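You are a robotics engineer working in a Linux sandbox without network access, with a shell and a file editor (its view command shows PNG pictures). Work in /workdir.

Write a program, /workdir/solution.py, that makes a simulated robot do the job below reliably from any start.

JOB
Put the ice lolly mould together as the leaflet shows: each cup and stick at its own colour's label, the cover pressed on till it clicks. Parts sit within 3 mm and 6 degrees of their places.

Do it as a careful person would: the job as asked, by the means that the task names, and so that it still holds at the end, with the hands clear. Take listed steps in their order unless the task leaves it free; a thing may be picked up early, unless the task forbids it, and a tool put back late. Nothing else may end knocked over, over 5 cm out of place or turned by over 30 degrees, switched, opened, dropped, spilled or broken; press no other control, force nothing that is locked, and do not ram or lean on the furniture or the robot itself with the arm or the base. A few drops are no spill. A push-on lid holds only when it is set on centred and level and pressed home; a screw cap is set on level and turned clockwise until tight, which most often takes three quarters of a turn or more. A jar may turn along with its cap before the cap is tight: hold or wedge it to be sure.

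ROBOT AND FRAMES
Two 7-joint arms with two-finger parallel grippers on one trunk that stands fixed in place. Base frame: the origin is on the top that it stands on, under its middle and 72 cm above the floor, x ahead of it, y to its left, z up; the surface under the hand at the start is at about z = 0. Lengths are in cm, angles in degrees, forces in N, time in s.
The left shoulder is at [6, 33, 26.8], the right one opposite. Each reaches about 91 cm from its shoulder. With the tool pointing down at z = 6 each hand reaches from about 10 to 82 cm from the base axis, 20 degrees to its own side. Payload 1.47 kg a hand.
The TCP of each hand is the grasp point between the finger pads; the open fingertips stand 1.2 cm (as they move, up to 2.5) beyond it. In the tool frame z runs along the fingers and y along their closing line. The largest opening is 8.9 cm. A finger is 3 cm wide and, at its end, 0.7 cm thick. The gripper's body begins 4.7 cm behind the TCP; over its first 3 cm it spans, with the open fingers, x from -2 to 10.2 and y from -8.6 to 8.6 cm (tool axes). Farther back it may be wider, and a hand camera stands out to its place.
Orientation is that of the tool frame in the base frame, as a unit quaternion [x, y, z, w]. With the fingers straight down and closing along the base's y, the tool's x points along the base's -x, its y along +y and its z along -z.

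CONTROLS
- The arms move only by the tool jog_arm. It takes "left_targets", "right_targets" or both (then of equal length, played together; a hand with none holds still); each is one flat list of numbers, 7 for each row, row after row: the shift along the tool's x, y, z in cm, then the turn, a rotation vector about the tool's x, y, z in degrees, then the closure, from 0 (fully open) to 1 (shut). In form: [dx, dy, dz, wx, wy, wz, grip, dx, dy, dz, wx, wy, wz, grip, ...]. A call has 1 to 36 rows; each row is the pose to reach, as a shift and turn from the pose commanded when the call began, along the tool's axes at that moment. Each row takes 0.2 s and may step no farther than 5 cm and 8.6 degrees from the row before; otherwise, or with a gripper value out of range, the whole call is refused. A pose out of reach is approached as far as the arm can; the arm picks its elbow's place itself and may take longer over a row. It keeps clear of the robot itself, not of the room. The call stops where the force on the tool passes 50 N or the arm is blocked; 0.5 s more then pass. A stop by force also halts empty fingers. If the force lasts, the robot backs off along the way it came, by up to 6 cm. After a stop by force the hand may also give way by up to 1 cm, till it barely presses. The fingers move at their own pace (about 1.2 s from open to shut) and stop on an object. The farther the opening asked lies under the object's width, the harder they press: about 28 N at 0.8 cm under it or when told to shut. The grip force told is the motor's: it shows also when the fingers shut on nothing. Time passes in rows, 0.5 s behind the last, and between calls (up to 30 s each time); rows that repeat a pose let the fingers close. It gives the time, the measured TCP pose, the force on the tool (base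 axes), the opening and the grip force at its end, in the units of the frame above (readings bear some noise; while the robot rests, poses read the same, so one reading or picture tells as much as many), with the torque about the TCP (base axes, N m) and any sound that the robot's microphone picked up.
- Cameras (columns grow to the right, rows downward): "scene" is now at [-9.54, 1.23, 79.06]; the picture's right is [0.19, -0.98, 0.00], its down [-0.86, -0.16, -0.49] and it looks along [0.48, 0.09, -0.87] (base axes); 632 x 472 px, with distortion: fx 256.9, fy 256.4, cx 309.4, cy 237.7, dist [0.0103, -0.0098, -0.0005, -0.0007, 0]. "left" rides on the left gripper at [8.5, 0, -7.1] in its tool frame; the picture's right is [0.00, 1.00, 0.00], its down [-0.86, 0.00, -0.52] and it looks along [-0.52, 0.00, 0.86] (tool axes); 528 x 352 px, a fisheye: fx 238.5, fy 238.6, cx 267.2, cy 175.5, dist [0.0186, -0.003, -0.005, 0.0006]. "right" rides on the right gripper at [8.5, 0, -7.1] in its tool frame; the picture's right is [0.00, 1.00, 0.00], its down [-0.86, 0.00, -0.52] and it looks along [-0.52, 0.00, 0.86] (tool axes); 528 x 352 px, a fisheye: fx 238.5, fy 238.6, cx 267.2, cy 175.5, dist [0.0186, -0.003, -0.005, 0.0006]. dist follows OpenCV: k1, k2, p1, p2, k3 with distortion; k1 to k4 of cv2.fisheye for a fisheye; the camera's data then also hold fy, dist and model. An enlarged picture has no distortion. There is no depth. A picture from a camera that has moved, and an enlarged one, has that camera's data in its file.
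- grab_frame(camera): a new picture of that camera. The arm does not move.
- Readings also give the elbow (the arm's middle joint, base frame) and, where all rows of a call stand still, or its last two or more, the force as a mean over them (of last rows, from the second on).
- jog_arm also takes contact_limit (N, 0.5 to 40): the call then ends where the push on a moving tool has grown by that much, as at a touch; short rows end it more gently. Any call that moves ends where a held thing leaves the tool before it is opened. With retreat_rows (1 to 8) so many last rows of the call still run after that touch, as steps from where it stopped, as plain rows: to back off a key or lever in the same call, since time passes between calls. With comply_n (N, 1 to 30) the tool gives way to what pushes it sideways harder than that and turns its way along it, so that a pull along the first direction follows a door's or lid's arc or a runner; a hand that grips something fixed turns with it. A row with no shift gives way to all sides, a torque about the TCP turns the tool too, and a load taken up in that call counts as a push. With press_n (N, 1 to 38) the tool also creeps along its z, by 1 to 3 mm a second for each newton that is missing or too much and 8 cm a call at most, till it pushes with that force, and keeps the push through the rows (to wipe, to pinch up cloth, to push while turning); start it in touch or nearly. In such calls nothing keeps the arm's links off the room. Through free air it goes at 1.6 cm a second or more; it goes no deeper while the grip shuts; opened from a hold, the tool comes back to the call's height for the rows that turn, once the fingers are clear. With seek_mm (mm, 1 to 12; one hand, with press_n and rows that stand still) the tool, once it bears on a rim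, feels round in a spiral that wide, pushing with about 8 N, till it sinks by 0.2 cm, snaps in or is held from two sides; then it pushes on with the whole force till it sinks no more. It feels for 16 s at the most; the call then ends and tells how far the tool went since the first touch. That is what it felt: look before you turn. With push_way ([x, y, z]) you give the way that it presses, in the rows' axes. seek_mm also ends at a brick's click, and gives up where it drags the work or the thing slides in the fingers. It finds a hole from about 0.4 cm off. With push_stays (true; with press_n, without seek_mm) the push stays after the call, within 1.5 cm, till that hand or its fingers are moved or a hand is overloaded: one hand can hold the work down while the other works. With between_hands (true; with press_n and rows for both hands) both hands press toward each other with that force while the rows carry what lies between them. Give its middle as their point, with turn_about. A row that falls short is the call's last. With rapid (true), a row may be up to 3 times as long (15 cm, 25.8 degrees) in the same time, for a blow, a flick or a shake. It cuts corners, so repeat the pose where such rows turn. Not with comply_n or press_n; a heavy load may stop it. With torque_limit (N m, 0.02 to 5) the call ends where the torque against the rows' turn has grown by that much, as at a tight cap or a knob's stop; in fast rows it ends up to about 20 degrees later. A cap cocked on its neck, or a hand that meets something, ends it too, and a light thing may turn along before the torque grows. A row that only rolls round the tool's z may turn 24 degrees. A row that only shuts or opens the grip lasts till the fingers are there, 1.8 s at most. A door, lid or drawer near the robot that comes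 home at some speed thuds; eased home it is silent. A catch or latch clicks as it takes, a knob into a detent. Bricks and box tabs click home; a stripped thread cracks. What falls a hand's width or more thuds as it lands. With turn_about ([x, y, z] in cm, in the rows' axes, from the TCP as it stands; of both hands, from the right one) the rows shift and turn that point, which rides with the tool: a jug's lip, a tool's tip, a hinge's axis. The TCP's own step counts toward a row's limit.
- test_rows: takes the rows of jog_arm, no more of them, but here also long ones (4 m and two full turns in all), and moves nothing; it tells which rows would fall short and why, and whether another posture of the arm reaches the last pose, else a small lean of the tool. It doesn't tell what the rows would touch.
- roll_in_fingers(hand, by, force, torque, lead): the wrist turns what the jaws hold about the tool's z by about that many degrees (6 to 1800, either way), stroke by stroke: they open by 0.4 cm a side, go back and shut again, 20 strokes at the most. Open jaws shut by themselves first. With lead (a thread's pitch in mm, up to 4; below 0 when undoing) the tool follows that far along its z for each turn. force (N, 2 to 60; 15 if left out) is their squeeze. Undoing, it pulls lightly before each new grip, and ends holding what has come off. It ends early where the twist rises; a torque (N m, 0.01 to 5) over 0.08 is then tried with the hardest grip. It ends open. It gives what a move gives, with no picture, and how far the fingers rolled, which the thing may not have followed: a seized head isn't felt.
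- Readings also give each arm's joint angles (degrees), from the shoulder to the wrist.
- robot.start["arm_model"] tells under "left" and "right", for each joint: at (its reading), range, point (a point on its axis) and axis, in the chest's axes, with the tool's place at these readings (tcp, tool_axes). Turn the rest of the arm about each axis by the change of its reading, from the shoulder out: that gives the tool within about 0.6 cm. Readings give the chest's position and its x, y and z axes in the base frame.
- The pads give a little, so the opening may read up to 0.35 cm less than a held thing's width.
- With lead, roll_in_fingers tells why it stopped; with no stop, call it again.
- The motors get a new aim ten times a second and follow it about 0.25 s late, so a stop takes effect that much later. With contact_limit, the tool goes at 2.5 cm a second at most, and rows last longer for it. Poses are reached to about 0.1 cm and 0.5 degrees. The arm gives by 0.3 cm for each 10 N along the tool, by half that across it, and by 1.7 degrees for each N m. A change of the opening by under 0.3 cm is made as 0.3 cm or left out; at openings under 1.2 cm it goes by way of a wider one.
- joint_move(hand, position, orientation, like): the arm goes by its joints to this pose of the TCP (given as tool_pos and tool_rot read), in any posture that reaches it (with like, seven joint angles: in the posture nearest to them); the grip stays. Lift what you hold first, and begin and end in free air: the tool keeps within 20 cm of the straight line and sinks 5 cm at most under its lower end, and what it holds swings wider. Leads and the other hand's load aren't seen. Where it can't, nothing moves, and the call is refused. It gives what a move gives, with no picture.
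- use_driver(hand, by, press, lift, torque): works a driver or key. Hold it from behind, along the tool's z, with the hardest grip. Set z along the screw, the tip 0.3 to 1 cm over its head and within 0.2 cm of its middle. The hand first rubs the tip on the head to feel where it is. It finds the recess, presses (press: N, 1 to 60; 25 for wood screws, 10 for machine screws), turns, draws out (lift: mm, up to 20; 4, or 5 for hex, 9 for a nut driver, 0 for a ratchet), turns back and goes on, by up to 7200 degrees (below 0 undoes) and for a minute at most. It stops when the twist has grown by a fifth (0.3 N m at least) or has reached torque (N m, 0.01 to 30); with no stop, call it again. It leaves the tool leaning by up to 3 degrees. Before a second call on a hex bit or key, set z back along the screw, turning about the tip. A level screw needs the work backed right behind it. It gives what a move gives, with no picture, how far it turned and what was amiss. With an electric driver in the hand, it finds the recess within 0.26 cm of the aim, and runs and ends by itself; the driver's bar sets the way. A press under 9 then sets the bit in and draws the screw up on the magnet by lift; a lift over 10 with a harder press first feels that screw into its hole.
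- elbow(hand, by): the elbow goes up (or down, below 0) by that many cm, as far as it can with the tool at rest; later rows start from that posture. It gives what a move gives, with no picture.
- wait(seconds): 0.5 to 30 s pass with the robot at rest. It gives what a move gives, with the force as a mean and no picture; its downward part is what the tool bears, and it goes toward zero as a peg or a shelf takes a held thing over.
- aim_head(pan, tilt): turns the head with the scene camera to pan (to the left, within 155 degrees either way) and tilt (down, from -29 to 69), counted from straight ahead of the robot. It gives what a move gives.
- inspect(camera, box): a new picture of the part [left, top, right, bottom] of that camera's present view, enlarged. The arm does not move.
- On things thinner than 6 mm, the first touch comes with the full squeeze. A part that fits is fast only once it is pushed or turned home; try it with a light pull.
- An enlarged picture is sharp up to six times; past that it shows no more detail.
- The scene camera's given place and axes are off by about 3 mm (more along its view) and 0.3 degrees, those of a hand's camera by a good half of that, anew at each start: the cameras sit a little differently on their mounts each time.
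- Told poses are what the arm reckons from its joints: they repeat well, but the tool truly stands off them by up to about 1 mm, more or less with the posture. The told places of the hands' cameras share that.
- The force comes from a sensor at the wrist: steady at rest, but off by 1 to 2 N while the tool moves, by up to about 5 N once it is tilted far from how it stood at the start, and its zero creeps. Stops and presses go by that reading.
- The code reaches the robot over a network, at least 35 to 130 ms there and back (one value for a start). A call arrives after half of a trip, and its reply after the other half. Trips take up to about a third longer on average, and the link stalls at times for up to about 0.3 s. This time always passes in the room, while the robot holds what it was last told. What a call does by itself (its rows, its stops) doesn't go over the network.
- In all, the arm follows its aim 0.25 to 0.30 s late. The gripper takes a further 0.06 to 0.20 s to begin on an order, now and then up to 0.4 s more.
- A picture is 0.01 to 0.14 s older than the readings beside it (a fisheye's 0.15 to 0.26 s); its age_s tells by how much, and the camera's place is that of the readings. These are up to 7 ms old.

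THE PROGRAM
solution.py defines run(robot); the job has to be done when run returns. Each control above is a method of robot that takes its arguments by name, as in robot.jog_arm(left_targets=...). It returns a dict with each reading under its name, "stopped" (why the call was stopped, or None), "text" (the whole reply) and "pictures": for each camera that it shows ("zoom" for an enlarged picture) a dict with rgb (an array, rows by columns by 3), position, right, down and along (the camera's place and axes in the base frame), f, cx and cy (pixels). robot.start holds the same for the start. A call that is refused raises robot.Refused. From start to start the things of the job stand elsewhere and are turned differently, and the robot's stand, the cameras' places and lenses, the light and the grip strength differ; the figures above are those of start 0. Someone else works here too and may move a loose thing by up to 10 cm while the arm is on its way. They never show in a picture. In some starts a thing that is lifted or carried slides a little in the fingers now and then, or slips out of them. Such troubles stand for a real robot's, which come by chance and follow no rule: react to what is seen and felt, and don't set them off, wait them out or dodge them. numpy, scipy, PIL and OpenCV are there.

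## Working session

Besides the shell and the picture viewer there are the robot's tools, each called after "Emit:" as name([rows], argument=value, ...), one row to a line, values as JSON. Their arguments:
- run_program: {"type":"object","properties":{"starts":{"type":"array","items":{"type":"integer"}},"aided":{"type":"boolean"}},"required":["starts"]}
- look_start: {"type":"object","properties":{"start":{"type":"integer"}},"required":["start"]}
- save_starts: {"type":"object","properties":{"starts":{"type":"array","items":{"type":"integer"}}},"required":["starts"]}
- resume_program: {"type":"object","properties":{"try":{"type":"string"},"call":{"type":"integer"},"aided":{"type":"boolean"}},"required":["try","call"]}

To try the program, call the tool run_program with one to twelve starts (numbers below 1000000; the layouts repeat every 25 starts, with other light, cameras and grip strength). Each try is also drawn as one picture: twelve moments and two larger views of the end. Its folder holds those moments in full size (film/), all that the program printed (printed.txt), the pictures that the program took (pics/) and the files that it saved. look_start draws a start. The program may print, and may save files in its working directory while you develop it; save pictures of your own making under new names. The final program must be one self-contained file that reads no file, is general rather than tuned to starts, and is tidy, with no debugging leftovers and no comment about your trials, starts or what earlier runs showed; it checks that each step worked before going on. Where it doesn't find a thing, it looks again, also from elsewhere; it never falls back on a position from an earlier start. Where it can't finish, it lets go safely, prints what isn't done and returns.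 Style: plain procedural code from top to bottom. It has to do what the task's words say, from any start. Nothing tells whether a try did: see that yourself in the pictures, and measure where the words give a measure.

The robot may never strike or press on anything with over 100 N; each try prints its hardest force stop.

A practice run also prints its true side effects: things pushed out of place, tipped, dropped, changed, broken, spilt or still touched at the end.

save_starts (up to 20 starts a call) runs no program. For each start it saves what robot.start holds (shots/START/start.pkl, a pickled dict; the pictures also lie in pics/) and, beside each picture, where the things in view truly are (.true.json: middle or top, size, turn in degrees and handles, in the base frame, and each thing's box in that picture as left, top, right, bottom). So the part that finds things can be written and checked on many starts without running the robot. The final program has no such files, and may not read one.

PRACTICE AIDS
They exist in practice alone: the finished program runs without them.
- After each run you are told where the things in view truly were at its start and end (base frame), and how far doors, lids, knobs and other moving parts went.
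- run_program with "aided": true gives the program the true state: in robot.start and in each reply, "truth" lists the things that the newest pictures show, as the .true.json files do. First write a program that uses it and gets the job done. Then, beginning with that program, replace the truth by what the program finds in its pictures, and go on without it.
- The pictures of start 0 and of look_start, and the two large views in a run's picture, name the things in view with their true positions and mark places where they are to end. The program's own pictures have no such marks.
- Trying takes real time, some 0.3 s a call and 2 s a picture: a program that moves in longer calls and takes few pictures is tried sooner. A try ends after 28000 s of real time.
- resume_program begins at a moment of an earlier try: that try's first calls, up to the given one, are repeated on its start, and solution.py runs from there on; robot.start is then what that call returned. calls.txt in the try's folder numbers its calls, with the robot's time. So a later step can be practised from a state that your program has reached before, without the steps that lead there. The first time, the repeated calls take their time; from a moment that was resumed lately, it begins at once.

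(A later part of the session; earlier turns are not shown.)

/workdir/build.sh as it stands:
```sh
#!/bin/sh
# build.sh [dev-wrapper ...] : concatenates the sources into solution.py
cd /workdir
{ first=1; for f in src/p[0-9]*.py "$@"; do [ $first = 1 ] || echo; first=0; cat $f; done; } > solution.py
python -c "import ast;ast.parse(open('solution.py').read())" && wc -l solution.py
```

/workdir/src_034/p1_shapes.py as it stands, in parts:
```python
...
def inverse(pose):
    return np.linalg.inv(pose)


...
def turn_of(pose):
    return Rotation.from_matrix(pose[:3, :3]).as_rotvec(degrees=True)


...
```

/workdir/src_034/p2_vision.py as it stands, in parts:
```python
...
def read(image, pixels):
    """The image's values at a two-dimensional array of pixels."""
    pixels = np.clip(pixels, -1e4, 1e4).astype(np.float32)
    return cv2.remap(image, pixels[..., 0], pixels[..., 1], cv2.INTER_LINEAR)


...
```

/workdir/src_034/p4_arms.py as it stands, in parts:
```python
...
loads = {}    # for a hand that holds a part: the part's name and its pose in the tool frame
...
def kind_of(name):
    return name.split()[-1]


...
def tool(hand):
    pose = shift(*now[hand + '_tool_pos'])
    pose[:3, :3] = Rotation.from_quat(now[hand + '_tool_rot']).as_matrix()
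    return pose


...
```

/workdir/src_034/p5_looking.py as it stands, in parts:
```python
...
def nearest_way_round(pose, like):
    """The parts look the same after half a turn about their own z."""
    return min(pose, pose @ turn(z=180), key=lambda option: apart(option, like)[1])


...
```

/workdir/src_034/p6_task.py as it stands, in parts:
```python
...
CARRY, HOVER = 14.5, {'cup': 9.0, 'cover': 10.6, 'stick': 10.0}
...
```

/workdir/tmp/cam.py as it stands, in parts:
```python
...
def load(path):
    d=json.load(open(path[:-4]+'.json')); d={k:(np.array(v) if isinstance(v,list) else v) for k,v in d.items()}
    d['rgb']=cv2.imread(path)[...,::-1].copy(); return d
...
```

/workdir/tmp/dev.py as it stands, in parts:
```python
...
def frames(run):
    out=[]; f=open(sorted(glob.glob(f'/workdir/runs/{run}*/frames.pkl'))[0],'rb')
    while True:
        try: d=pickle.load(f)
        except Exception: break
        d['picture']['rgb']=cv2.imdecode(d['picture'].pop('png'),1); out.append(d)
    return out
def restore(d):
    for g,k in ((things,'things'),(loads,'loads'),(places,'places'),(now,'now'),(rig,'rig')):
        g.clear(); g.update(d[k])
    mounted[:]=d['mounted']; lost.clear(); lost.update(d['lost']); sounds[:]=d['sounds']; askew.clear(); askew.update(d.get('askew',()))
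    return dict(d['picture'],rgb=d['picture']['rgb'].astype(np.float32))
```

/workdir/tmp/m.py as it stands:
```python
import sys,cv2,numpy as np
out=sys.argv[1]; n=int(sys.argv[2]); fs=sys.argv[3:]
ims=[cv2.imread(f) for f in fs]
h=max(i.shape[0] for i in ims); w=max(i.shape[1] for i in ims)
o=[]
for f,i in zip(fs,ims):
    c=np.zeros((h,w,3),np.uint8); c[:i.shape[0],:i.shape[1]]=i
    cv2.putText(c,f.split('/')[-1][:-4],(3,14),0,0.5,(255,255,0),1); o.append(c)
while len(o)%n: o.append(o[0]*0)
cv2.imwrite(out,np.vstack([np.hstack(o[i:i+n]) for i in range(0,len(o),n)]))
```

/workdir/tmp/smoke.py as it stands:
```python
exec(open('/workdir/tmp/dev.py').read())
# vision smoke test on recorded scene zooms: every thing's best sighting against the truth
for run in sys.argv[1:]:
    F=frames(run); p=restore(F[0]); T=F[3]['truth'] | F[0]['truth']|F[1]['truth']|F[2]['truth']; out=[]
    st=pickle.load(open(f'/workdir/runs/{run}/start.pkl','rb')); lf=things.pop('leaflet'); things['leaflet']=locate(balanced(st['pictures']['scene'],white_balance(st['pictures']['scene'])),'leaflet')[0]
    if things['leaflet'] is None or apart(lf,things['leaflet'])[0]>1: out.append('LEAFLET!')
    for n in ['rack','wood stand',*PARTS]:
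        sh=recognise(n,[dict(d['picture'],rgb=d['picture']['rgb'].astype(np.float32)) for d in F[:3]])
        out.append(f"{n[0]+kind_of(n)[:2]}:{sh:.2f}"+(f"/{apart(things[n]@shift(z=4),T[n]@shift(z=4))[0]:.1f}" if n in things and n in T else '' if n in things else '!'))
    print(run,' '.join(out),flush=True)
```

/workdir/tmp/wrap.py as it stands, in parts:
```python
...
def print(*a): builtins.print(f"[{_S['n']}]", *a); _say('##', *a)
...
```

```bash
cd /workdir/runs/036_start1040/pics; ls *.png | sed -n '63,72p' | tr '\n' ' '; python /workdir/tmp/m.py /workdir/tmp/a.png 3 204_zoom.png 214_zoom.png 224_zoom.png 209_zoom.png 218_zoom.png 228_zoom.png; grep -n "def tip_reach" -B2 -A6 /workdir/src/p1_shapes.py; grep -n "STICK\|BLADE\|GUARD" /workdir/src/p1_shapes.py
```

```text
258_right.png 261_zoom.png 266_zoom.png 267_right.png 271_zoom.png 276_zoom.png 285_left.png 287_zoom.png 294_zoom.png 295_left.png 167-
168-
169:def tip_reach(opening):
170-    """How far the fingertips stand beyond the TCP; they swing on links 5.5 cm long."""
171-    return np.sqrt(5.5 ** 2 - ((opening - 1.8) / 2) ** 2) - 3.0
172-
173-
174-def finger_shape(opening):
175-    """Both fingers in the tool frame: the plates, then the ribs on their backs."""
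111:BLADE, GUARD_TOP, STICK_TOP = 5.2, 5.6, 9.2
140:        'solids': [slab(1.4, 2.4, 0.8, BLADE, GUARD_TOP, bevel=0.05),
141:                   solid(ring(0.5, 1.1, 0.4, GUARD_TOP), ring(0.5, 1.1, 0.4, STICK_TOP - 0.2),
142:                         ring(0.3, 0.9, 0.2, STICK_TOP)),
143:                   slab(0.15, 0.65, 0, 0.5, BLADE), solid(ring(0.15, 0.35, 0, 0), ring(0.15, 0.65, 0, 0.5))],
145:        'blocks': [block(1.4, 2.4, BLADE, GUARD_TOP), block(0.5, 1.1, GUARD_TOP, STICK_TOP),
146:                   block(0.15, 0.65, 0, BLADE)]},
161:SLOTTED_STICK = {'solids': SHAPES['stick']['solids'][:2], 'loops': []}
```

View /workdir/tmp/a.png

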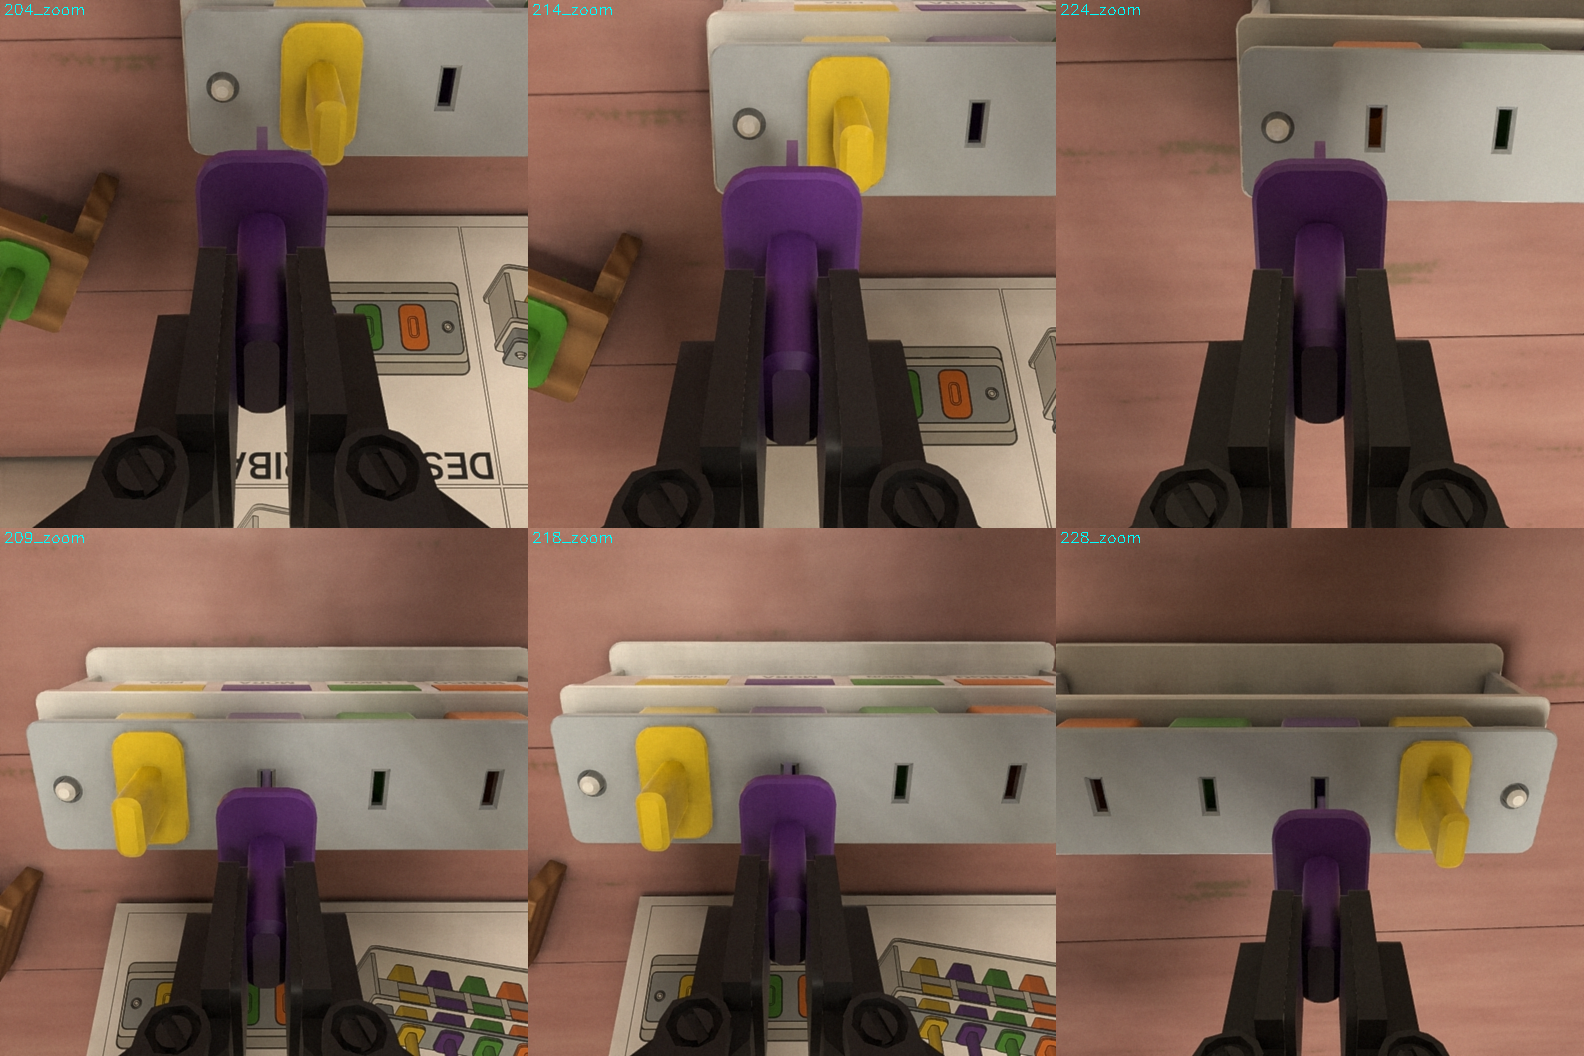

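```bash
cd /workdir; cat tmp/cam.py | head -20; cat > tmp/q47.py <<'E'
exec(open('/workdir/tmp/dev.py').read())
np.set_printoptions(precision=2,suppress=True,linewidth=200)
D='/workdir/runs/036_start1040/pics/'
def pic_of(n):
    d=json.load(open(D+n+'.json')); p={k:(np.array(v) if isinstance(v,list) else v) for k,v in d.items()}
    p['rgb']=cv2.imread(D+n+'.png')[...,::-1].copy(); return p
print(pic_of('204_zoom').keys(), pic_of('205_left').keys())
E
python tmp/q47.py; cat runs/036_start1040/pics/204_zoom.json; sed -n '/^def fit(/,/^def [a-z_]*(.*):$/p' src/p2_vision.py
```

```text
import numpy as np, cv2, json, pickle
def load(path):
    d=json.load(open(path[:-4]+'.json')); d={k:(np.array(v) if isinstance(v,list) else v) for k,v in d.items()}
    d['rgb']=cv2.imread(path)[...,::-1].copy(); return d
def project(pic,P):
    P=np.asarray(P,float); d=P-pic['position']
    x,y,z=d@pic['right'],d@pic['down'],d@pic['along']
    m=pic.get('model')
    if m=='fisheye':
        r=np.hypot(x,y)+1e-12; t=np.arctan2(r,z); k=pic['dist']
        s=t*(1+k[0]*t**2+k[1]*t**4+k[2]*t**6+k[3]*t**8)/r; x,y=x*s,y*s
    else:
        x,y=x/z,y/z
        if m=='radial':
            k=pic['dist']; r2=x*x+y*y; s=1+k[0]*r2+k[1]*r2**2+k[4]*r2**3
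            x,y=x*s+2*k[2]*x*y+k[3]*(r2+2*x*x),y*s+k[2]*(r2+2*y*y)+2*k[3]*x*y
    return np.stack([pic['cx']+pic['f']*x,pic['cy']+pic.get('fy',pic['f'])*y],-1)
def rectify(pic,origin,u,v,nu,nv):
    a,b=np.meshgrid(np.arange(nu),np.arange(nv))
    P=np.array(origin)+a[...,None]*np.array(u)+b[...,None]*np.array(v)
dict_keys(['position', 'right', 'down', 'along', 'f', 'cx', 'cy', 'age_s', 'rgb']) dict_keys(['position', 'right', 'down', 'along', 'f', 'cx', 'cy', 'fy', 'dist', 'model', 'age_s', 'rgb'])
{"position": [32.78, 6.38, 30.24], "right": [0.0181, 0.9998, 0.0026], "down": [0.8562, -0.0169, 0.5165], "along": [0.5164, -0.0071, -0.8564], "f": 637.3, "cx": 262.8, "cy": 186.5, "age_s": 0.204}def fit(picture, pieces, pose, frame, spread, others=(), reach=0.6):
    """Moves a body onto its edges in the picture. Each of its pieces is a shape, a shift within it and a colour.

    It may shift along and turn about the axes of `frame` by about the six values of `spread`, and the edges
    are sought `reach` far. Gives the new pose and the share of its visible edges that were found; those of a
    piece do not count where they enclose another part's colour.
    """
    scale = picture['f'] / np.linalg.norm(pose[:3, 3] - picture['position'])
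    stiffness = np.diag(1 / np.square(spread))
    change, moved = np.zeros(6), pose
    for window in np.geomspace(max(reach * scale, 3), 1.6, 6):
        placed = [(shape, moved @ place) for shape, place, _ in pieces]
        edges = [edge_points(picture, *placed[k], [*others, *placed[:k], *placed[k + 1:]]) for k in range(len(pieces))]
        points, outward, is_rim = map(np.concatenate, zip(*edges))
        if len(points) < 15:
            return pose, 0.0
        owners = np.repeat(np.arange(len(pieces)), [len(own) for own, _, _ in edges])
        points += np.array([place[:3, 3] for _, place, _ in pieces])[owners]
        colours = [(owners == k, pieces[k][2]) for k in np.unique(owners)]
        for _ in range(3):
            world = carry(moved, points)
            pixels = project(picture, world)
            rates = np.stack([project(picture, world + 0.01 * axis) - pixels for axis in np.eye(3)], 2) / 0.01
            normals = unit(np.einsum('nij,nj->ni', rates, outward @ moved[:3, :3].T))
            offsets, clear = np.hstack([edge_offsets(picture, pixels[own], normals[own], window, colour, is_rim[own])
                                        for own, colour in colours])
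            pull = np.einsum('ni,nij->nj', normals, rates)
            lever = world - carry(frame, change[:3])
            rows = np.hstack([pull @ frame[:3, :3], np.radians(np.cross(lever, pull)) @ frame[:3, :3]])
            step = np.zeros(6)
            for _ in range(3):
                weights = clear / (1 + ((offsets - rows @ step) / (0.6 * window)) ** 2) * 40 / window / len(points)
                step = np.linalg.solve(rows.T * weights @ rows + stiffness,
                                       rows.T * weights @ offsets - stiffness @ change)
            change += step
            moved = frame @ shift(*change[:3]) @ turn(*change[3:]) @ inverse(frame) @ pose
    found = (np.abs(offsets - rows @ step) < 1.0 + 0.025 * scale) & (clear > 0.3)
    within = project(picture, carry(moved, points - 0.15 * outward))
    for own, colour in colours:
        if colour in HUES:
            matches = {name: read(tint(picture, name), within[None, own]).mean() for name in HUES}
            found[own] &= max(matches.values()) < matches[colour] + 0.15
    return moved, float(found.mean())
```

```bash
cd /workdir; ./build.sh tmp/wrap.py; export OMP_NUM_THREADS=1; python tmp/smoke.py 029_start303 | tail -3
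```

```text
1847 solution.py
029_start303 rra:0.90/0.6 wst:0.65 ycu:1.00/1.0 pcu:0.99/0.7 gcu:0.96/0.6 ocu:1.00/1.0 cco:0.83/0.4 yst:1.00/0.7 pst:1.00/0.5 gst:1.00/0.5 ost:0.98/0.6
```

Emit:
run_program(starts=[1041,131,1040,1024,1047,1026,1036,1043], aided=true)

```text
start 1041: the program ran to its end; ended at 424 s after 231 calls; force stops 0; side effects: none; picture: runs/042_start1041/film.png
truly, at the start (base frame, cm): ice lolly rack middle [42.9, 9.1, 4.7], turned 105.0 degrees; orange lolly cup middle [38.6, 50.4, 3.8], turned -137.0 degrees; orange lolly stick middle [39.5, -19.5, 5.2], turned -90.0 degrees; green lolly cup middle [29.6, 26.7, 3.8], turned 144.0 degrees; green lolly stick middle [39.5, -9.5, 5.2], turned -90.0 degrees; purple lolly cup middle [36.1, 37.2, 3.8], turned 66.0 degrees; purple lolly stick middle [33.0, -32.2, 1.6], turned -171.0 degrees; yellow lolly cup middle [48.5, 32.6, 3.8], turned -43.0 degrees; yellow lolly stick middle [39.5, -14.5, 5.2], turned -90.0 degrees; lolly mould cover middle [20.8, 3.8, 1.0], turned -155.0 degrees; wooden drying stand middle [39.5, -17.0, 2.9], turned -90.0 degrees; leaflet middle [64.6, 8.6, 13.3], turned -89.0 degrees
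truly, at the end (base frame, cm): ice lolly rack middle [43.0, 9.0, 4.7], turned 105.0 degrees; orange lolly cup middle [44.9, 2.3, 4.6], turned 105.0 degrees; orange lolly stick middle [44.9, 2.4, 8.4], turned -75.0 degrees; green lolly cup middle [43.7, 6.7, 4.6], turned 105.0 degrees; green lolly stick middle [43.6, 6.8, 8.4], turned -75.0 degrees; purple lolly cup middle [42.5, 11.1, 4.6], turned 105.0 degrees; purple lolly stick middle [42.4, 11.3, 8.4], turned 105.0 degrees; yellow lolly cup middle [41.2, 15.6, 4.6], turned -75.0 degrees; yellow lolly stick middle [41.2, 15.7, 8.4], turned -74.0 degrees; lolly mould cover middle [43.0, 9.0, 8.0], turned -75.0 degrees
[231] mounted 9 pictures 61 real 598 sim 423.6

start 131: the program ran to its end; ended at 426 s after 227 calls; force stops 0; side effects: none; picture: runs/042_start131/film.png
truly, at the start (base frame, cm): ice lolly rack middle [28.4, -8.1, 4.7], turned -137.0 degrees; orange lolly cup middle [42.8, 30.9, 3.8], turned -103.0 degrees; orange lolly stick middle [4.3, -13.7, 5.2], turned -139.0 degrees; green lolly cup middle [42.6, 7.3, 3.8], turned 42.0 degrees; green lolly stick middle [11.9, -7.2, 5.2], turned -139.0 degrees; purple lolly cup middle [36.3, 22.5, 3.8], turned -175.0 degrees; yellow lolly cup middle [47.2, 19.7, 3.8], turned 41.0 degrees; yellow lolly stick middle [8.1, -10.5, 5.2], turned -139.0 degrees; lolly mould cover middle [14.8, 20.6, 1.0], turned 38.0 degrees; leaflet middle [45.7, -15.1, 13.3], turned -136.0 degrees; wooden drying stand middle [6.2, -12.1, 2.9], turned -139.0 degrees
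truly, at the end (base frame, cm): ice lolly rack middle [28.4, -8.1, 4.7], turned -137.0 degrees; orange lolly cup middle [33.5, -3.4, 4.6], turned -137.0 degrees; orange lolly stick middle [33.4, -3.4, 8.4], turned -137.0 degrees; green lolly cup middle [30.1, -6.4, 4.6], turned 43.0 degrees; green lolly stick middle [30.0, -6.5, 8.4], turned 43.0 degrees; purple lolly cup middle [26.8, -9.6, 4.6], turned -137.0 degrees; purple lolly stick middle [26.8, -9.7, 8.4], turned -137.0 degrees; yellow lolly cup middle [23.3, -12.7, 4.6], turned 43.0 degrees; yellow lolly stick middle [23.3, -12.8, 8.4], turned -137.0 degrees; lolly mould cover middle [28.4, -8.1, 8.0], turned 43.0 degrees
[227] mounted 9 pictures 58 real 611 sim 426.3

start 1040: the program ran to its end; ended at 488 s after 266 calls; force stops 0; side effects: none; picture: runs/042_start1040/film.png
truly, at the start (base frame, cm): ice lolly rack middle [41.6, 15.4, 4.7], turned -92.0 degrees; orange lolly cup middle [41.8, 52.4, 3.8], turned 169.0 degrees; orange lolly stick middle [48.2, -15.0, 5.2], turned -116.0 degrees; green lolly cup middle [41.2, 36.4, 3.8], turned 160.0 degrees; green lolly stick middle [52.6, -6.1, 5.2], turned -116.0 degrees; purple lolly cup middle [26.9, 30.0, 3.8], turned -30.0 degrees; purple lolly stick middle [45.9, -19.5, 5.2], turned -116.0 degrees; yellow lolly cup middle [51.6, 49.4, 3.8], turned -124.0 degrees; yellow lolly stick middle [50.4, -10.6, 5.2], turned -116.0 degrees; lolly mould cover middle [18.0, 19.1, 1.0], turned 7.0 degrees; wooden drying stand middle [49.3, -12.8, 2.9], turned -116.0 degrees; leaflet middle [62.6, 23.7, 13.3], turned -91.0 degrees
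truly, at the end (base frame, cm): ice lolly rack middle [41.8, 15.3, 4.7], turned -92.0 degrees; orange lolly cup middle [41.9, 22.1, 4.6], turned 89.0 degrees; orange lolly stick middle [42.1, 22.2, 8.4], turned -91.0 degrees; green lolly cup middle [41.8, 17.5, 4.6], turned 88.0 degrees; green lolly stick middle [41.8, 17.6, 8.4], turned -92.0 degrees; purple lolly cup middle [41.7, 12.9, 4.6], turned -92.0 degrees; purple lolly stick middle [41.7, 13.0, 8.4], turned -91.0 degrees; yellow lolly cup middle [41.6, 8.3, 4.6], turned -91.0 degrees; yellow lolly stick middle [41.5, 8.4, 8.4], turned -91.0 degrees; lolly mould cover middle [41.8, 15.3, 8.0], turned -92.0 degrees
[84] Trying again: the orange cup has slipped out of the fingers.
[130] Trying again: the cover has slipped out of the fingers.
[266] mounted 9 pictures 68 real 710 sim 487.6

start 1024: the program ran to its end; ended at 416 s after 233 calls; force stops 0; side effects: none; picture: runs/042_start1024/film.png
truly, at the start (base frame, cm): ice lolly rack middle [41.8, 7.2, 4.7], turned -81.0 degrees; orange lolly cup middle [36.6, 36.9, 3.8], turned -56.0 degrees; orange lolly stick middle [40.9, -22.1, 5.2], turned -100.0 degrees; green lolly cup middle [43.2, 28.8, 3.8], turned 65.0 degrees; green lolly stick middle [42.6, -12.3, 5.2], turned -100.0 degrees; purple lolly cup middle [31.2, 25.9, 3.8], turned -96.0 degrees; purple lolly stick middle [29.8, -35.9, 1.6], turned -172.0 degrees; yellow lolly cup middle [59.2, 36.4, 3.8], turned -82.0 degrees; yellow lolly stick middle [41.8, -17.2, 5.2], turned -100.0 degrees; lolly mould cover middle [19.1, 13.6, 1.0], turned -103.0 degrees; wooden drying stand middle [41.4, -19.6, 2.9], turned -100.0 degrees; leaflet middle [63.9, 7.0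, 13.3], turned -90.0 degrees
truly, at the end (base frame, cm): ice lolly rack middle [42.0, 7.0, 4.7], turned -81.0 degrees; orange lolly cup middle [40.9, 13.8, 4.6], turned -81.0 degrees; orange lolly stick middle [40.9, 13.9, 8.4], turned -80.0 degrees; green lolly cup middle [41.6, 9.4, 4.6], turned 99.0 degrees; green lolly stick middle [41.6, 9.3, 8.4], turned -80.0 degrees; purple lolly cup middle [42.4, 4.8, 4.6], turned -81.0 degrees; purple lolly stick middle [42.4, 4.7, 8.4], turned 100.0 degrees; yellow lolly cup middle [43.1, 0.3, 4.6], turned -81.0 degrees; yellow lolly stick middle [43.1, 0.2, 8.4], turned -80.0 degrees; lolly mould cover middle [42.0, 7.0, 8.0], turned -81.0 degrees
[233] mounted 9 pictures 59 real 590 sim 416.1

start 1047: the program ran to its end; ended at 435 s after 238 calls; force stops 0; side effects: none; picture: runs/042_start1047/film.png
truly, at the start (base frame, cm): ice lolly rack middle [42.2, -6.1, 4.7], turned -90.0 degrees; orange lolly cup middle [27.7, 23.4, 3.8], turned 32.0 degrees; orange lolly stick middle [23.6, -35.1, 1.6], turned 150.0 degrees; green lolly cup middle [37.5, 12.8, 3.8], turned -47.0 degrees; green lolly stick middle [40.1, -26.3, 5.2], turned -92.0 degrees; purple lolly cup middle [23.0, 16.2, 3.8], turned 97.0 degrees; purple lolly stick middle [39.6, -41.3, 5.2], turned -92.0 degrees; yellow lolly cup middle [40.4, 29.7, 3.8], turned 27.0 degrees; yellow lolly stick middle [39.9, -31.3, 5.2], turned -92.0 degrees; lolly mould cover middle [18.6, 1.9, 1.0], turned -160.0 degrees; wooden drying stand middle [39.9, -33.8, 2.9], turned -92.0 degrees; leaflet middle [62.7, -9.1, 13.3], turned -89.0 degrees
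truly, at the end (base frame, cm): ice lolly rack middle [42.3, -6.6, 4.7], turned -90.0 degrees; orange lolly cup middle [42.3, 0.3, 4.6], turned 90.0 degrees; orange lolly stick middle [42.3, 0.3, 8.4], turned -89.0 degrees; green lolly cup middle [42.3, -4.3, 4.6], turned -90.0 degrees; green lolly stick middle [42.2, -4.3, 8.4], turned -90.0 degrees; purple lolly cup middle [42.2, -8.9, 4.6], turned 89.0 degrees; purple lolly stick middle [42.2, -8.9, 8.4], turned -90.0 degrees; yellow lolly cup middle [42.1, -13.5, 4.6], turned 90.0 degrees; yellow lolly stick middle [42.2, -13.4, 8.4], turned -89.0 degrees; lolly mould cover middle [42.3, -6.6, 8.0], turned -90.0 degrees
[238] mounted 9 pictures 59 real 642 sim 435.2

start 1026: the program ran to its end; ended at 756 s after 397 calls; force stops 0; side effects: none; picture: runs/042_start1026/film.png
truly, at the start (base frame, cm): ice lolly rack middle [38.1, 9.7, 4.7], turned 87.0 degrees; orange lolly cup middle [35.3, 41.9, 3.8], turned 11.0 degrees; orange lolly stick middle [37.5, -18.0, 5.2], turned -83.0 degrees; green lolly cup middle [43.5, 28.3, 3.8], turned 158.0 degrees; green lolly stick middle [36.2, -8.1, 5.2], turned -83.0 degrees; purple lolly cup middle [26.0, 26.4, 3.8], turned -37.0 degrees; purple lolly stick middle [50.5, -33.7, 1.6], turned 53.0 degrees; yellow lolly cup middle [39.4, 52.9, 3.8], turned -42.0 degrees; yellow lolly stick middle [36.8, -13.1, 5.2], turned -83.0 degrees; lolly mould cover middle [19.7, 9.5, 1.0], turned 110.0 degrees; leaflet middle [62.2, 11.5, 13.3], turned -91.0 degrees; wooden drying stand middle [37.2, -15.6, 2.9], turned -83.0 degrees
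truly, at the end (base frame, cm): ice lolly rack middle [38.0, 9.6, 4.7], turned 88.0 degrees; orange lolly cup middle [37.8, 2.6, 4.6], turned -92.0 degrees; orange lolly stick middle [37.7, 2.6, 8.4], turned -93.0 degrees; green lolly cup middle [37.9, 7.2, 4.6], turned 88.0 degrees; green lolly stick middle [37.9, 7.2, 8.4], turned -91.0 degrees; purple lolly cup middle [38.1, 11.8, 4.6], turned -92.0 degrees; purple lolly stick middle [38.1, 11.8, 8.4], turned -92.0 degrees; yellow lolly cup middle [38.3, 16.5, 4.6], turned -92.0 degrees; yellow lolly stick middle [38.3, 16.4, 8.4], turned -91.0 degrees; lolly mould cover middle [38.0, 9.6, 8.0], turned -92.0 degrees
[111] Trying again: the cover has slipped out of the fingers.
[132] Trying again: the cover or a thing near it has been moved.
[135] Trying again: the cover is not where it was.
[170] Trying again: the cover has been moved.
[197] Trying again: the cover is not where it was.
[225] Trying again: the cover is not where it was.
[397] mounted 9 pictures 116 real 1048 sim 755.9

start 1036: the program ran to its end; ended at 439 s after 241 calls; force stops 0; side effects: none; picture: runs/042_start1036/film.png
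truly, at the start (base frame, cm): ice lolly rack middle [42.1, 14.8, 4.7], turned 123.0 degrees; orange lolly cup middle [25.7, 33.5, 3.8], turned 148.0 degrees; orange lolly stick middle [42.0, -13.2, 5.2], turned -107.0 degrees; green lolly cup middle [47.2, 38.4, 3.8], turned -77.0 degrees; green lolly stick middle [45.0, -3.7, 5.2], turned -107.0 degrees; purple lolly cup middle [36.6, 36.2, 3.8], turned -174.0 degrees; purple lolly stick middle [53.9, -28.8, 1.6], turned 50.0 degrees; yellow lolly cup middle [31.9, 61.1, 3.8], turned -71.0 degrees; yellow lolly stick middle [43.5, -8.4, 5.2], turned -107.0 degrees; lolly mould cover middle [23.8, 10.0, 1.0], turned -98.0 degrees; leaflet middle [63.9, 17.0, 13.3], turned -90.0 degrees; wooden drying stand middle [42.7, -10.8, 2.9], turned -107.0 degrees
truly, at the end (base frame, cm): ice lolly rack middle [42.3, 14.6, 4.7], turned 123.0 degrees; orange lolly cup middle [46.1, 8.7, 4.6], turned 122.0 degrees; orange lolly stick middle [46.1, 8.7, 8.4], turned -57.0 degrees; green lolly cup middle [43.6, 12.6, 4.6], turned -58.0 degrees; green lolly stick middle [43.6, 12.6, 8.4], turned -57.0 degrees; purple lolly cup middle [41.1, 16.5, 4.6], turned 123.0 degrees; purple lolly stick middle [41.0, 16.5, 8.4], turned 123.0 degrees; yellow lolly cup middle [38.7, 20.4, 4.6], turned -57.0 degrees; yellow lolly stick middle [38.6, 20.3, 8.4], turned -57.0 degrees; lolly mould cover middle [42.3, 14.6, 8.0], turned -57.0 degrees
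[241] mounted 9 pictures 61 real 638 sim 439.0

start 1043: the program ran to its end; ended at 494 s after 258 calls; force stops 0; side effects: none; picture: runs/042_start1043/film.png
truly, at the start (base frame, cm): ice lolly rack middle [41.0, 14.7, 4.7], turned 90.0 degrees; orange lolly cup middle [23.2, 47.1, 3.8], turned 139.0 degrees; orange lolly stick middle [41.3, -13.8, 5.2], turned -83.0 degrees; green lolly cup middle [30.2, 29.3, 3.8], turned -141.0 degrees; green lolly stick middle [40.0, -3.9, 5.2], turned -83.0 degrees; purple lolly cup middle [22.7, 37.6, 3.8], turned -4.0 degrees; purple lolly stick middle [41.9, -18.7, 5.2], turned -83.0 degrees; yellow lolly cup middle [38.3, 43.9, 3.8], turned -109.0 degrees; yellow lolly stick middle [40.6, -8.8, 5.2], turned -83.0 degrees; lolly mould cover middle [19.2, 11.8, 1.0], turned -49.0 degrees; wooden drying stand middle [40.9, -11.3, 2.9], turned -83.0 degrees; leaflet middle [58.3, 8.3, 13.3], turned -90.0 degrees
truly, at the end (base frame, cm): ice lolly rack middle [41.2, 14.9, 4.7], turned 90.0 degrees; orange lolly cup middle [41.1, 8.1, 4.6], turned 90.0 degrees; orange lolly stick middle [41.2, 8.0, 8.4], turned -89.0 degrees; green lolly cup middle [41.2, 12.6, 4.6], turned -90.0 degrees; green lolly stick middle [41.2, 12.7, 8.4], turned -89.0 degrees; purple lolly cup middle [41.2, 17.2, 4.6], turned -90.0 degrees; purple lolly stick middle [41.2, 17.3, 8.4], turned -90.0 degrees; yellow lolly cup middle [41.2, 21.7, 4.6], turned 90.0 degrees; yellow lolly stick middle [41.2, 21.8, 8.4], turned -89.0 degrees; lolly mould cover middle [41.2, 14.9, 8.0], turned -90.0 degrees
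[24] Trying again: the yellow cup has slipped out of the fingers.
[134] Trying again: the cover has slipped out of the fingers.
[258] mounted 9 pictures 74 real 710 sim 493.8
```

```bash
cd /workdir; ./build.sh; awk '/^--- mount cover/{f=1} f' runs/042_start1026/log.txt | awk '/^--- mount yellow stick/{exit} {print}' | grep -v "joint_move\|locate [yogp]\|locate rack\|locate wood\|locate leaf" | cut -c1-170 | head -120
```

```text
1759 solution.py
--- mount cover
--- pick_up cover
102 t192 jog_arm left (19.64 9.23 16.51 yaw -70.8 tilt 179.7) w 7.56 F [0.1, -0.3, 0.2] q [55, -36, 5, 160, 4, 57, -14]   
103 picture #32 left wide f 238
      locate cover (19.53 9.31 -0.03 yaw -70.3 tilt 0.0) share 0.86 err -0.17 -0.19 -0.03 ang 0.3 truetilt 0 0.9s
104 t195 jog_arm left (19.52 9.38 13.01 yaw -70.3 tilt 179.7) w 7.56 F [0.1, 0.1, 0.1] q [55, -32, 6, 163, 4, 49, -13]   
105 t198 jog_arm left (19.53 9.35 7.48 yaw -70.3 tilt 179.7) w 7.56 F [0.2, 0.1, 0.1] q [55, -22, 7, 167, 4, 35, -13] guarded  
106 picture #33 left zoom f 292
      refit cover (19.50 9.31 -0.01 yaw -70.2 tilt 0.0) share 0.93 moved 0.04 0.1 err -0.20 -0.19 -0.01 ang 0.2 truetilt 0
      refit cover (19.50 9.31 -0.01 yaw -70.2 tilt 0.0) share 0.93 moved 0.04 0.1 err -0.20 -0.19 -0.01 ang 0.2 truetilt 0
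107 t199 jog_arm left (19.54 9.34 7.50 yaw -70.3 tilt 179.7) w 7.56 F [0.3, 0.2, 0.0] q [55, -22, 7, 167, 4, 35, -13]   
108 t202 jog_arm left (19.53 9.29 2.95 yaw -70.3 tilt 179.7) w 7.56 F [0.0, 0.0, 0.2] q [54, -10, 8, 169, 3, 22, -12] guarded  
109 t204 jog_arm left (19.52 9.31 3.00 yaw -70.3 tilt 179.7) w 5.59 F [-0.6, 0.0, 2.0] q [54, -11, 8, 169, 4, 22, -12]   
110 t206 jog_arm left (19.57 9.37 17.61 yaw -70.3 tilt 179.7) w 5.64 F [0.0, -0.6, -0.1] q [54, -38, 6, 158, 4, 59, -14]   
--- put_in left
## Trying again: the cover has slipped out of the fingers.
--- mount cover
--- survey cover
115 picture #34 scene zoom f 692
116 picture #35 scene zoom f 674
117 picture #36 scene zoom f 725
      locate cover (36.52 8.34 7.01 yaw 88.5 tilt 0.0) share 0.56 err 17.73 -2.71 4.67 ang 76.6 truetilt 74 0.3s
      locate cover (36.47 8.94 7.01 yaw 88.7 tilt 0.0) share 0.41 err 17.68 -2.11 4.68 ang 76.6 truetilt 74 0.3s
      locate cover (36.47 8.35 7.01 yaw 88.3 tilt 0.0) share 0.60 err 17.69 -2.71 4.67 ang 76.7 truetilt 74 0.4s
121 picture #37 left wide f 238
      locate cover (36.84 7.68 6.98 yaw 89.0 tilt 0.0) share 0.58 err 18.05 -3.38 4.64 ang 76.5 truetilt 74 0.3s
      ASKEW cover views 2 None share 0.00  0.3s
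123 picture #38 left wide f 238
      locate cover (36.87 7.56 6.97 yaw 87.8 tilt 0.0) share 0.57 err 18.08 -3.50 4.63 ang 76.8 truetilt 74 0.3s
      ASKEW cover views 3 None share 0.00  0.4s
125 picture #39 left wide f 238
      locate cover (37.12 7.86 6.98 yaw 86.2 tilt 0.0) share 0.65 err 18.34 -3.20 4.64 ang 77.2 truetilt 74 0.4s
      ASKEW cover views 3 None share 0.00  0.5s
127 picture #40 left wide f 238
      locate cover (37.33 7.81 6.97 yaw 88.2 tilt 0.0) share 0.62 err 18.55 -3.25 4.63 ang 76.7 truetilt 74 0.3s
      ASKEW cover views 3 None share 0.00  0.5s
129 picture #41 left wide f 238
      locate cover (37.37 7.73 6.97 yaw 86.1 tilt 0.0) share 0.71 err 18.58 -3.33 4.63 ang 77.2 truetilt 74 0.3s
      ASKEW cover views 3 (17.92 9.70 5.13 yaw 112.0 tilt 88.2) share 0.55 err -0.87 -1.35 2.79 ang 114.9 truetilt 74 0.6s
--- pick_up cover
131 t247 jog_arm left (37.43 7.74 23.50 yaw 86.3 tilt 179.9) w 7.56 F [0.2, 0.0, -0.2] q [34, -13, 5, 129, 1, 64, 124]   
132 picture #42 left wide f 238
      locate cover (19.40 10.18 -0.01 yaw 110.4 tilt 0.0) share 0.64 err 0.62 -0.88 -2.34 ang 74.0 truetilt 74 0.5s
## Trying again: the cover or a thing near it has been moved.
--- mount cover
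--- pick_up cover
134 t259 jog_arm left (19.37 10.15 16.45 yaw 110.4 tilt 179.8) w 7.56 F [0.1, 0.0, -0.1] q [44, -40, 16, 161, 12, 59, 160]   
135 picture #43 left wide f 238
      locate cover (19.78 10.11 0.00 yaw 113.2 tilt 0.0) share 0.28 err 1.00 -0.95 -2.34 ang 74.1 truetilt 74 0.6s
## Trying again: the cover is not where it was.
--- mount cover
--- survey cover
139 picture #44 scene zoom f 692
140 picture #45 scene zoom f 674
141 picture #46 scene zoom f 725
      locate cover (36.50 8.35 7.03 yaw 88.6 tilt 0.0) share 0.56 err 17.71 -2.71 4.69 ang 76.6 truetilt 74 0.3s
      locate cover (36.43 8.96 7.03 yaw 88.0 tilt 0.0) share 0.44 err 17.65 -2.10 4.69 ang 76.7 truetilt 74 0.3s
      locate cover (36.46 8.34 7.03 yaw 88.9 tilt 0.0) share 0.60 err 17.68 -2.72 4.69 ang 76.5 truetilt 74 0.3s
144 picture #47 right wide f 238
      locate cover (36.28 8.08 7.00 yaw 85.6 tilt 0.0) share 0.53 err 17.50 -2.98 4.66 ang 77.3 truetilt 74 0.6s
      ASKEW cover views 2 None share 0.00  0.5s
147 picture #48 right wide f 238
      locate cover (36.95 7.80 7.01 yaw 88.1 tilt 0.0) share 0.53 err 18.16 -3.25 4.68 ang 76.7 truetilt 74 0.3s
      ASKEW cover views 3 None share 0.00  0.3s
149 picture #49 right wide f 238
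      locate cover (37.01 7.79 7.01 yaw 87.7 tilt 0.0) share 0.52 err 18.23 -3.27 4.67 ang 76.8 truetilt 74 0.6s
      ASKEW cover views 3 None share 0.00  0.4s
151 picture #50 right wide f 238
      locate cover (36.57 7.57 7.01 yaw 88.1 tilt 0.0) share 0.65 err 17.78 -3.49 4.67 ang 76.7 truetilt 74 0.4s
      ASKEW cover views 3 None share 0.00  0.4s
153 picture #51 right wide f 238
      locate cover (36.18 7.59 7.01 yaw 86.0 tilt 0.0) share 0.53 err 17.40 -3.47 4.67 ang 77.2 truetilt 74 0.3s
      ASKEW cover views 3 None share 0.00  0.4s
155 picture #52 right wide f 238
      locate cover (36.98 7.70 6.99 yaw 91.5 tilt 0.0) share 0.57 err 18.19 -3.35 4.65 ang 76.0 truetilt 74 0.3s
      ASKEW cover views 3 None share 0.00  0.3s
158 picture #53 right wide f 238
      locate cover (36.67 7.86 6.98 yaw 87.9 tilt 0.0) share 0.60 err 17.88 -3.20 4.64 ang 76.8 truetilt 74 0.7s
      ASKEW cover views 3 None share 0.00  0.6s
161 picture #54 right wide f 238
      locate cover (36.25 8.58 6.98 yaw 90.9 tilt 0.0) share 0.74 err 17.46 -2.47 4.64 ang 76.1 truetilt 74 0.5s
      ASKEW cover views 3 None share 0.00  0.4s
--- pick_up cover
167 t331 jog_arm left (36.28 9.11 23.80 yaw 90.9 tilt 160.1) w 7.56 F [-0.2, 0.0, 0.0] q [38, -25, -7, 143, 18, 52, 112]   
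168 picture #55 left wide f 238
      locate cover (37.14 8.16 6.95 yaw 90.2 tilt 0.0) share 0.56 err 18.36 -2.89 4.61 ang 76.2 truetilt 74 0.7s
169 t335 jog_arm left (37.16 8.77 14.76 yaw 90.1 tilt 160.1) w 7.56 F [-0.5, 0.1, 0.1] q [40, -14, -8, 149, 26, 36, 102]   
170 picture #56 left zoom f 261
      refit cover (37.55 8.16 6.90 yaw 90.0 tilt 0.0) share 0.41 moved 0.42 0.1 err 18.77 -2.90 4.56 ang 76.2 truetilt 74
      refit cover (37.79 8.20 6.97 yaw 88.1 tilt 0.1) share 0.53 moved 0.65 2.1 err 19.00 -2.86 4.64 ang 76.7 truetilt 74
## Trying again: the cover has been moved.
171 t337 jog_arm left (37.19 8.79 16.56 yaw 90.0 tilt 160.1) w 7.56 F [-0.2, 0.2, 0.0] q [39, -16, -8, 148, 24, 39, 104]   
--- mount cover
--- survey cover
175 picture #57 scene zoom f 692
176 picture #58 scene zoom f 674
177 picture #59 scene zoom f 725
      locate cover (36.68 8.34 7.04 yaw 85.9 tilt 0.1) share 0.55 err 17.89 -2.72 4.70 ang 77.3 truetilt 74 0.4s
      locate cover (36.46 8.96 7.04 yaw 88.7 tilt 0.1) share 0.41 err 17.68 -2.10 4.70 ang 76.6 truetilt 74 0.5s
      locate cover (36.48 8.34 7.03 yaw 88.5 tilt 0.1) share 0.61 err 17.70 -2.72 4.70 ang 76.6 truetilt 74 0.2s
180 picture #60 right wide f 238
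      locate cover (36.96 7.65 7.01 yaw 88.2 tilt 0.1) share 0.55 err 18.17 -3.41 4.67 ang 76.7 truetilt 74 0.3s
      ASKEW cover views 2 None share 0.00  0.3s
182 picture #61 right wide f 238
      locate cover (37.13 7.69 7.01 yaw 89.3 tilt 0.1) share 0.51 err 18.35 -3.37 4.67 ang 76.4 truetilt 74 0.3s
      ASKEW cover views 3 None share 0.00  0.3s
184 picture #62 right wide f 238
      locate cover (37.13 8.16 6.99 yaw 87.6 tilt 0.1) share 0.65 err 18.34 -2.90 4.65 ang 76.8 truetilt 74 0.3s
      ASKEW cover views 3 None share 0.00  0.4s
186 picture #63 right wide f 238
      locate cover (38.01 8.09 7.00 yaw 87.6 tilt 0.1) share 0.66 err 19.22 -2.97 4.66 ang 76.8 truetilt 74 0.3s
      ASKEW cover views 3 None share 0.00  0.4s
188 picture #64 right wide f 238
      locate cover (38.01 8.09 7.00 yaw 87.6 tilt 0.1) share 0.00 err 19.22 -2.97 4.66 ang 76.8 truetilt 74 0.6s
      ASKEW cover views 3 None share 0.00  0.7s
191 picture #65 right wide f 238
      locate cover (38.01 8.09 7.00 yaw 87.6 tilt 0.1) share 0.00 err 19.22 -2.97 4.66 ang 76.8 truetilt 74 0.2s
      ASKEW cover views 3 None share 0.00  0.3s
194 picture #66 right wide f 238
      locate cover (38.01 8.09 7.00 yaw 87.6 tilt 0.1) share 0.00 err 19.22 -2.97 4.66 ang 76.8 truetilt 74 0.4s
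```

```bash
cd /workdir; cat > tmp/q48.py <<'E'
exec(open('/workdir/tmp/dev.py').read())
np.set_printoptions(precision=2,suppress=True,linewidth=200)
rows=[]
for run in sorted(glob.glob('/workdir/runs/042_*')):
    for d in frames(run.split('/')[-1]):
        if d['camera'] in d['loads'] and 'dist' not in d['picture']:
            pic=restore(d); hand=d['camera']; name,held=loads[hand]; p=tool(hand)@held
            if kind_of(name)!='cover' and abs(p[2,3]-HOVER[kind_of(name)])<0.3 and name in d['truth']:
                t=nearest_way_round(d['truth'][name],p); e=inverse(p)@t
                rows.append((run[-4:],d['n'],name,e[:3,3],turn_of(e)))
for r in rows:
    if np.abs(r[3]).max()>0.22 or np.abs(r[4]).max()>2: print(*r)
E=np.array([r[3] for r in rows]); print(len(rows),np.abs(E).mean(0),np.percentile(np.abs(E),90,axis=0))
E
export OMP_NUM_THREADS=1; python tmp/q48.py
```

```text
1026 33 yellow cup [0.1  0.26 0.01] [ 0.    0.95 -0.51]
1026 348 purple stick [0.26 0.09 0.03] [ 0.03 -0.27  0.26]
1026 368 green stick [ 0.26 -0.01 -0.08] [ 0.27 -0.03  1.19]
1026 389 orange stick [ 0.27 -0.02  0.04] [ 0.27  0.16 -0.96]
1036 193 purple stick [ 0.08 -0.16 -0.35] [-0.08  0.04  0.29]
1041 30 yellow cup [-0.29 -0.02  0.07] [-0.05  1.18 -0.47]
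1041 50 purple cup [-0.27 -0.09 -0.01] [-0.06  0.09 -0.33]
1041 70 green cup [-0.23 -0.09  0.01] [ 0.05 -0.37  0.23]
1041 92 orange cup [ 0.26  0.09 -0.  ] [-0.13  0.31  0.37]
1041 182 purple stick [0.07 0.24 0.01] [-0.1   0.06 -0.46]
1041 202 green stick [-0.12 -0.22 -0.06] [ 0.1   0.1  -0.79]
1043 187 yellow stick [ 0.12 -0.22 -0.03] [0.29 0.91 1.07]
1043 210 purple stick [ 0.23 -0.28 -0.  ] [-0.16  0.11  0.18]
1043 230 green stick [ 0.19 -0.26  0.03] [0.1  0.12 0.95]
1047 143 yellow stick [ 0.34 -0.16 -0.  ] [ 0.07 -0.14  1.37]
1047 163 purple stick [ 0.29 -0.13 -0.07] [0.03 0.14 0.35]
1047 183 green stick [ 0.24 -0.09 -0.01] [0.22 1.13 0.43]
1047 230 orange stick [ 0.26 -0.12  0.04] [-0.19  0.07  1.49]
64 [0.13 0.12 0.04] [0.26 0.21 0.07]
```

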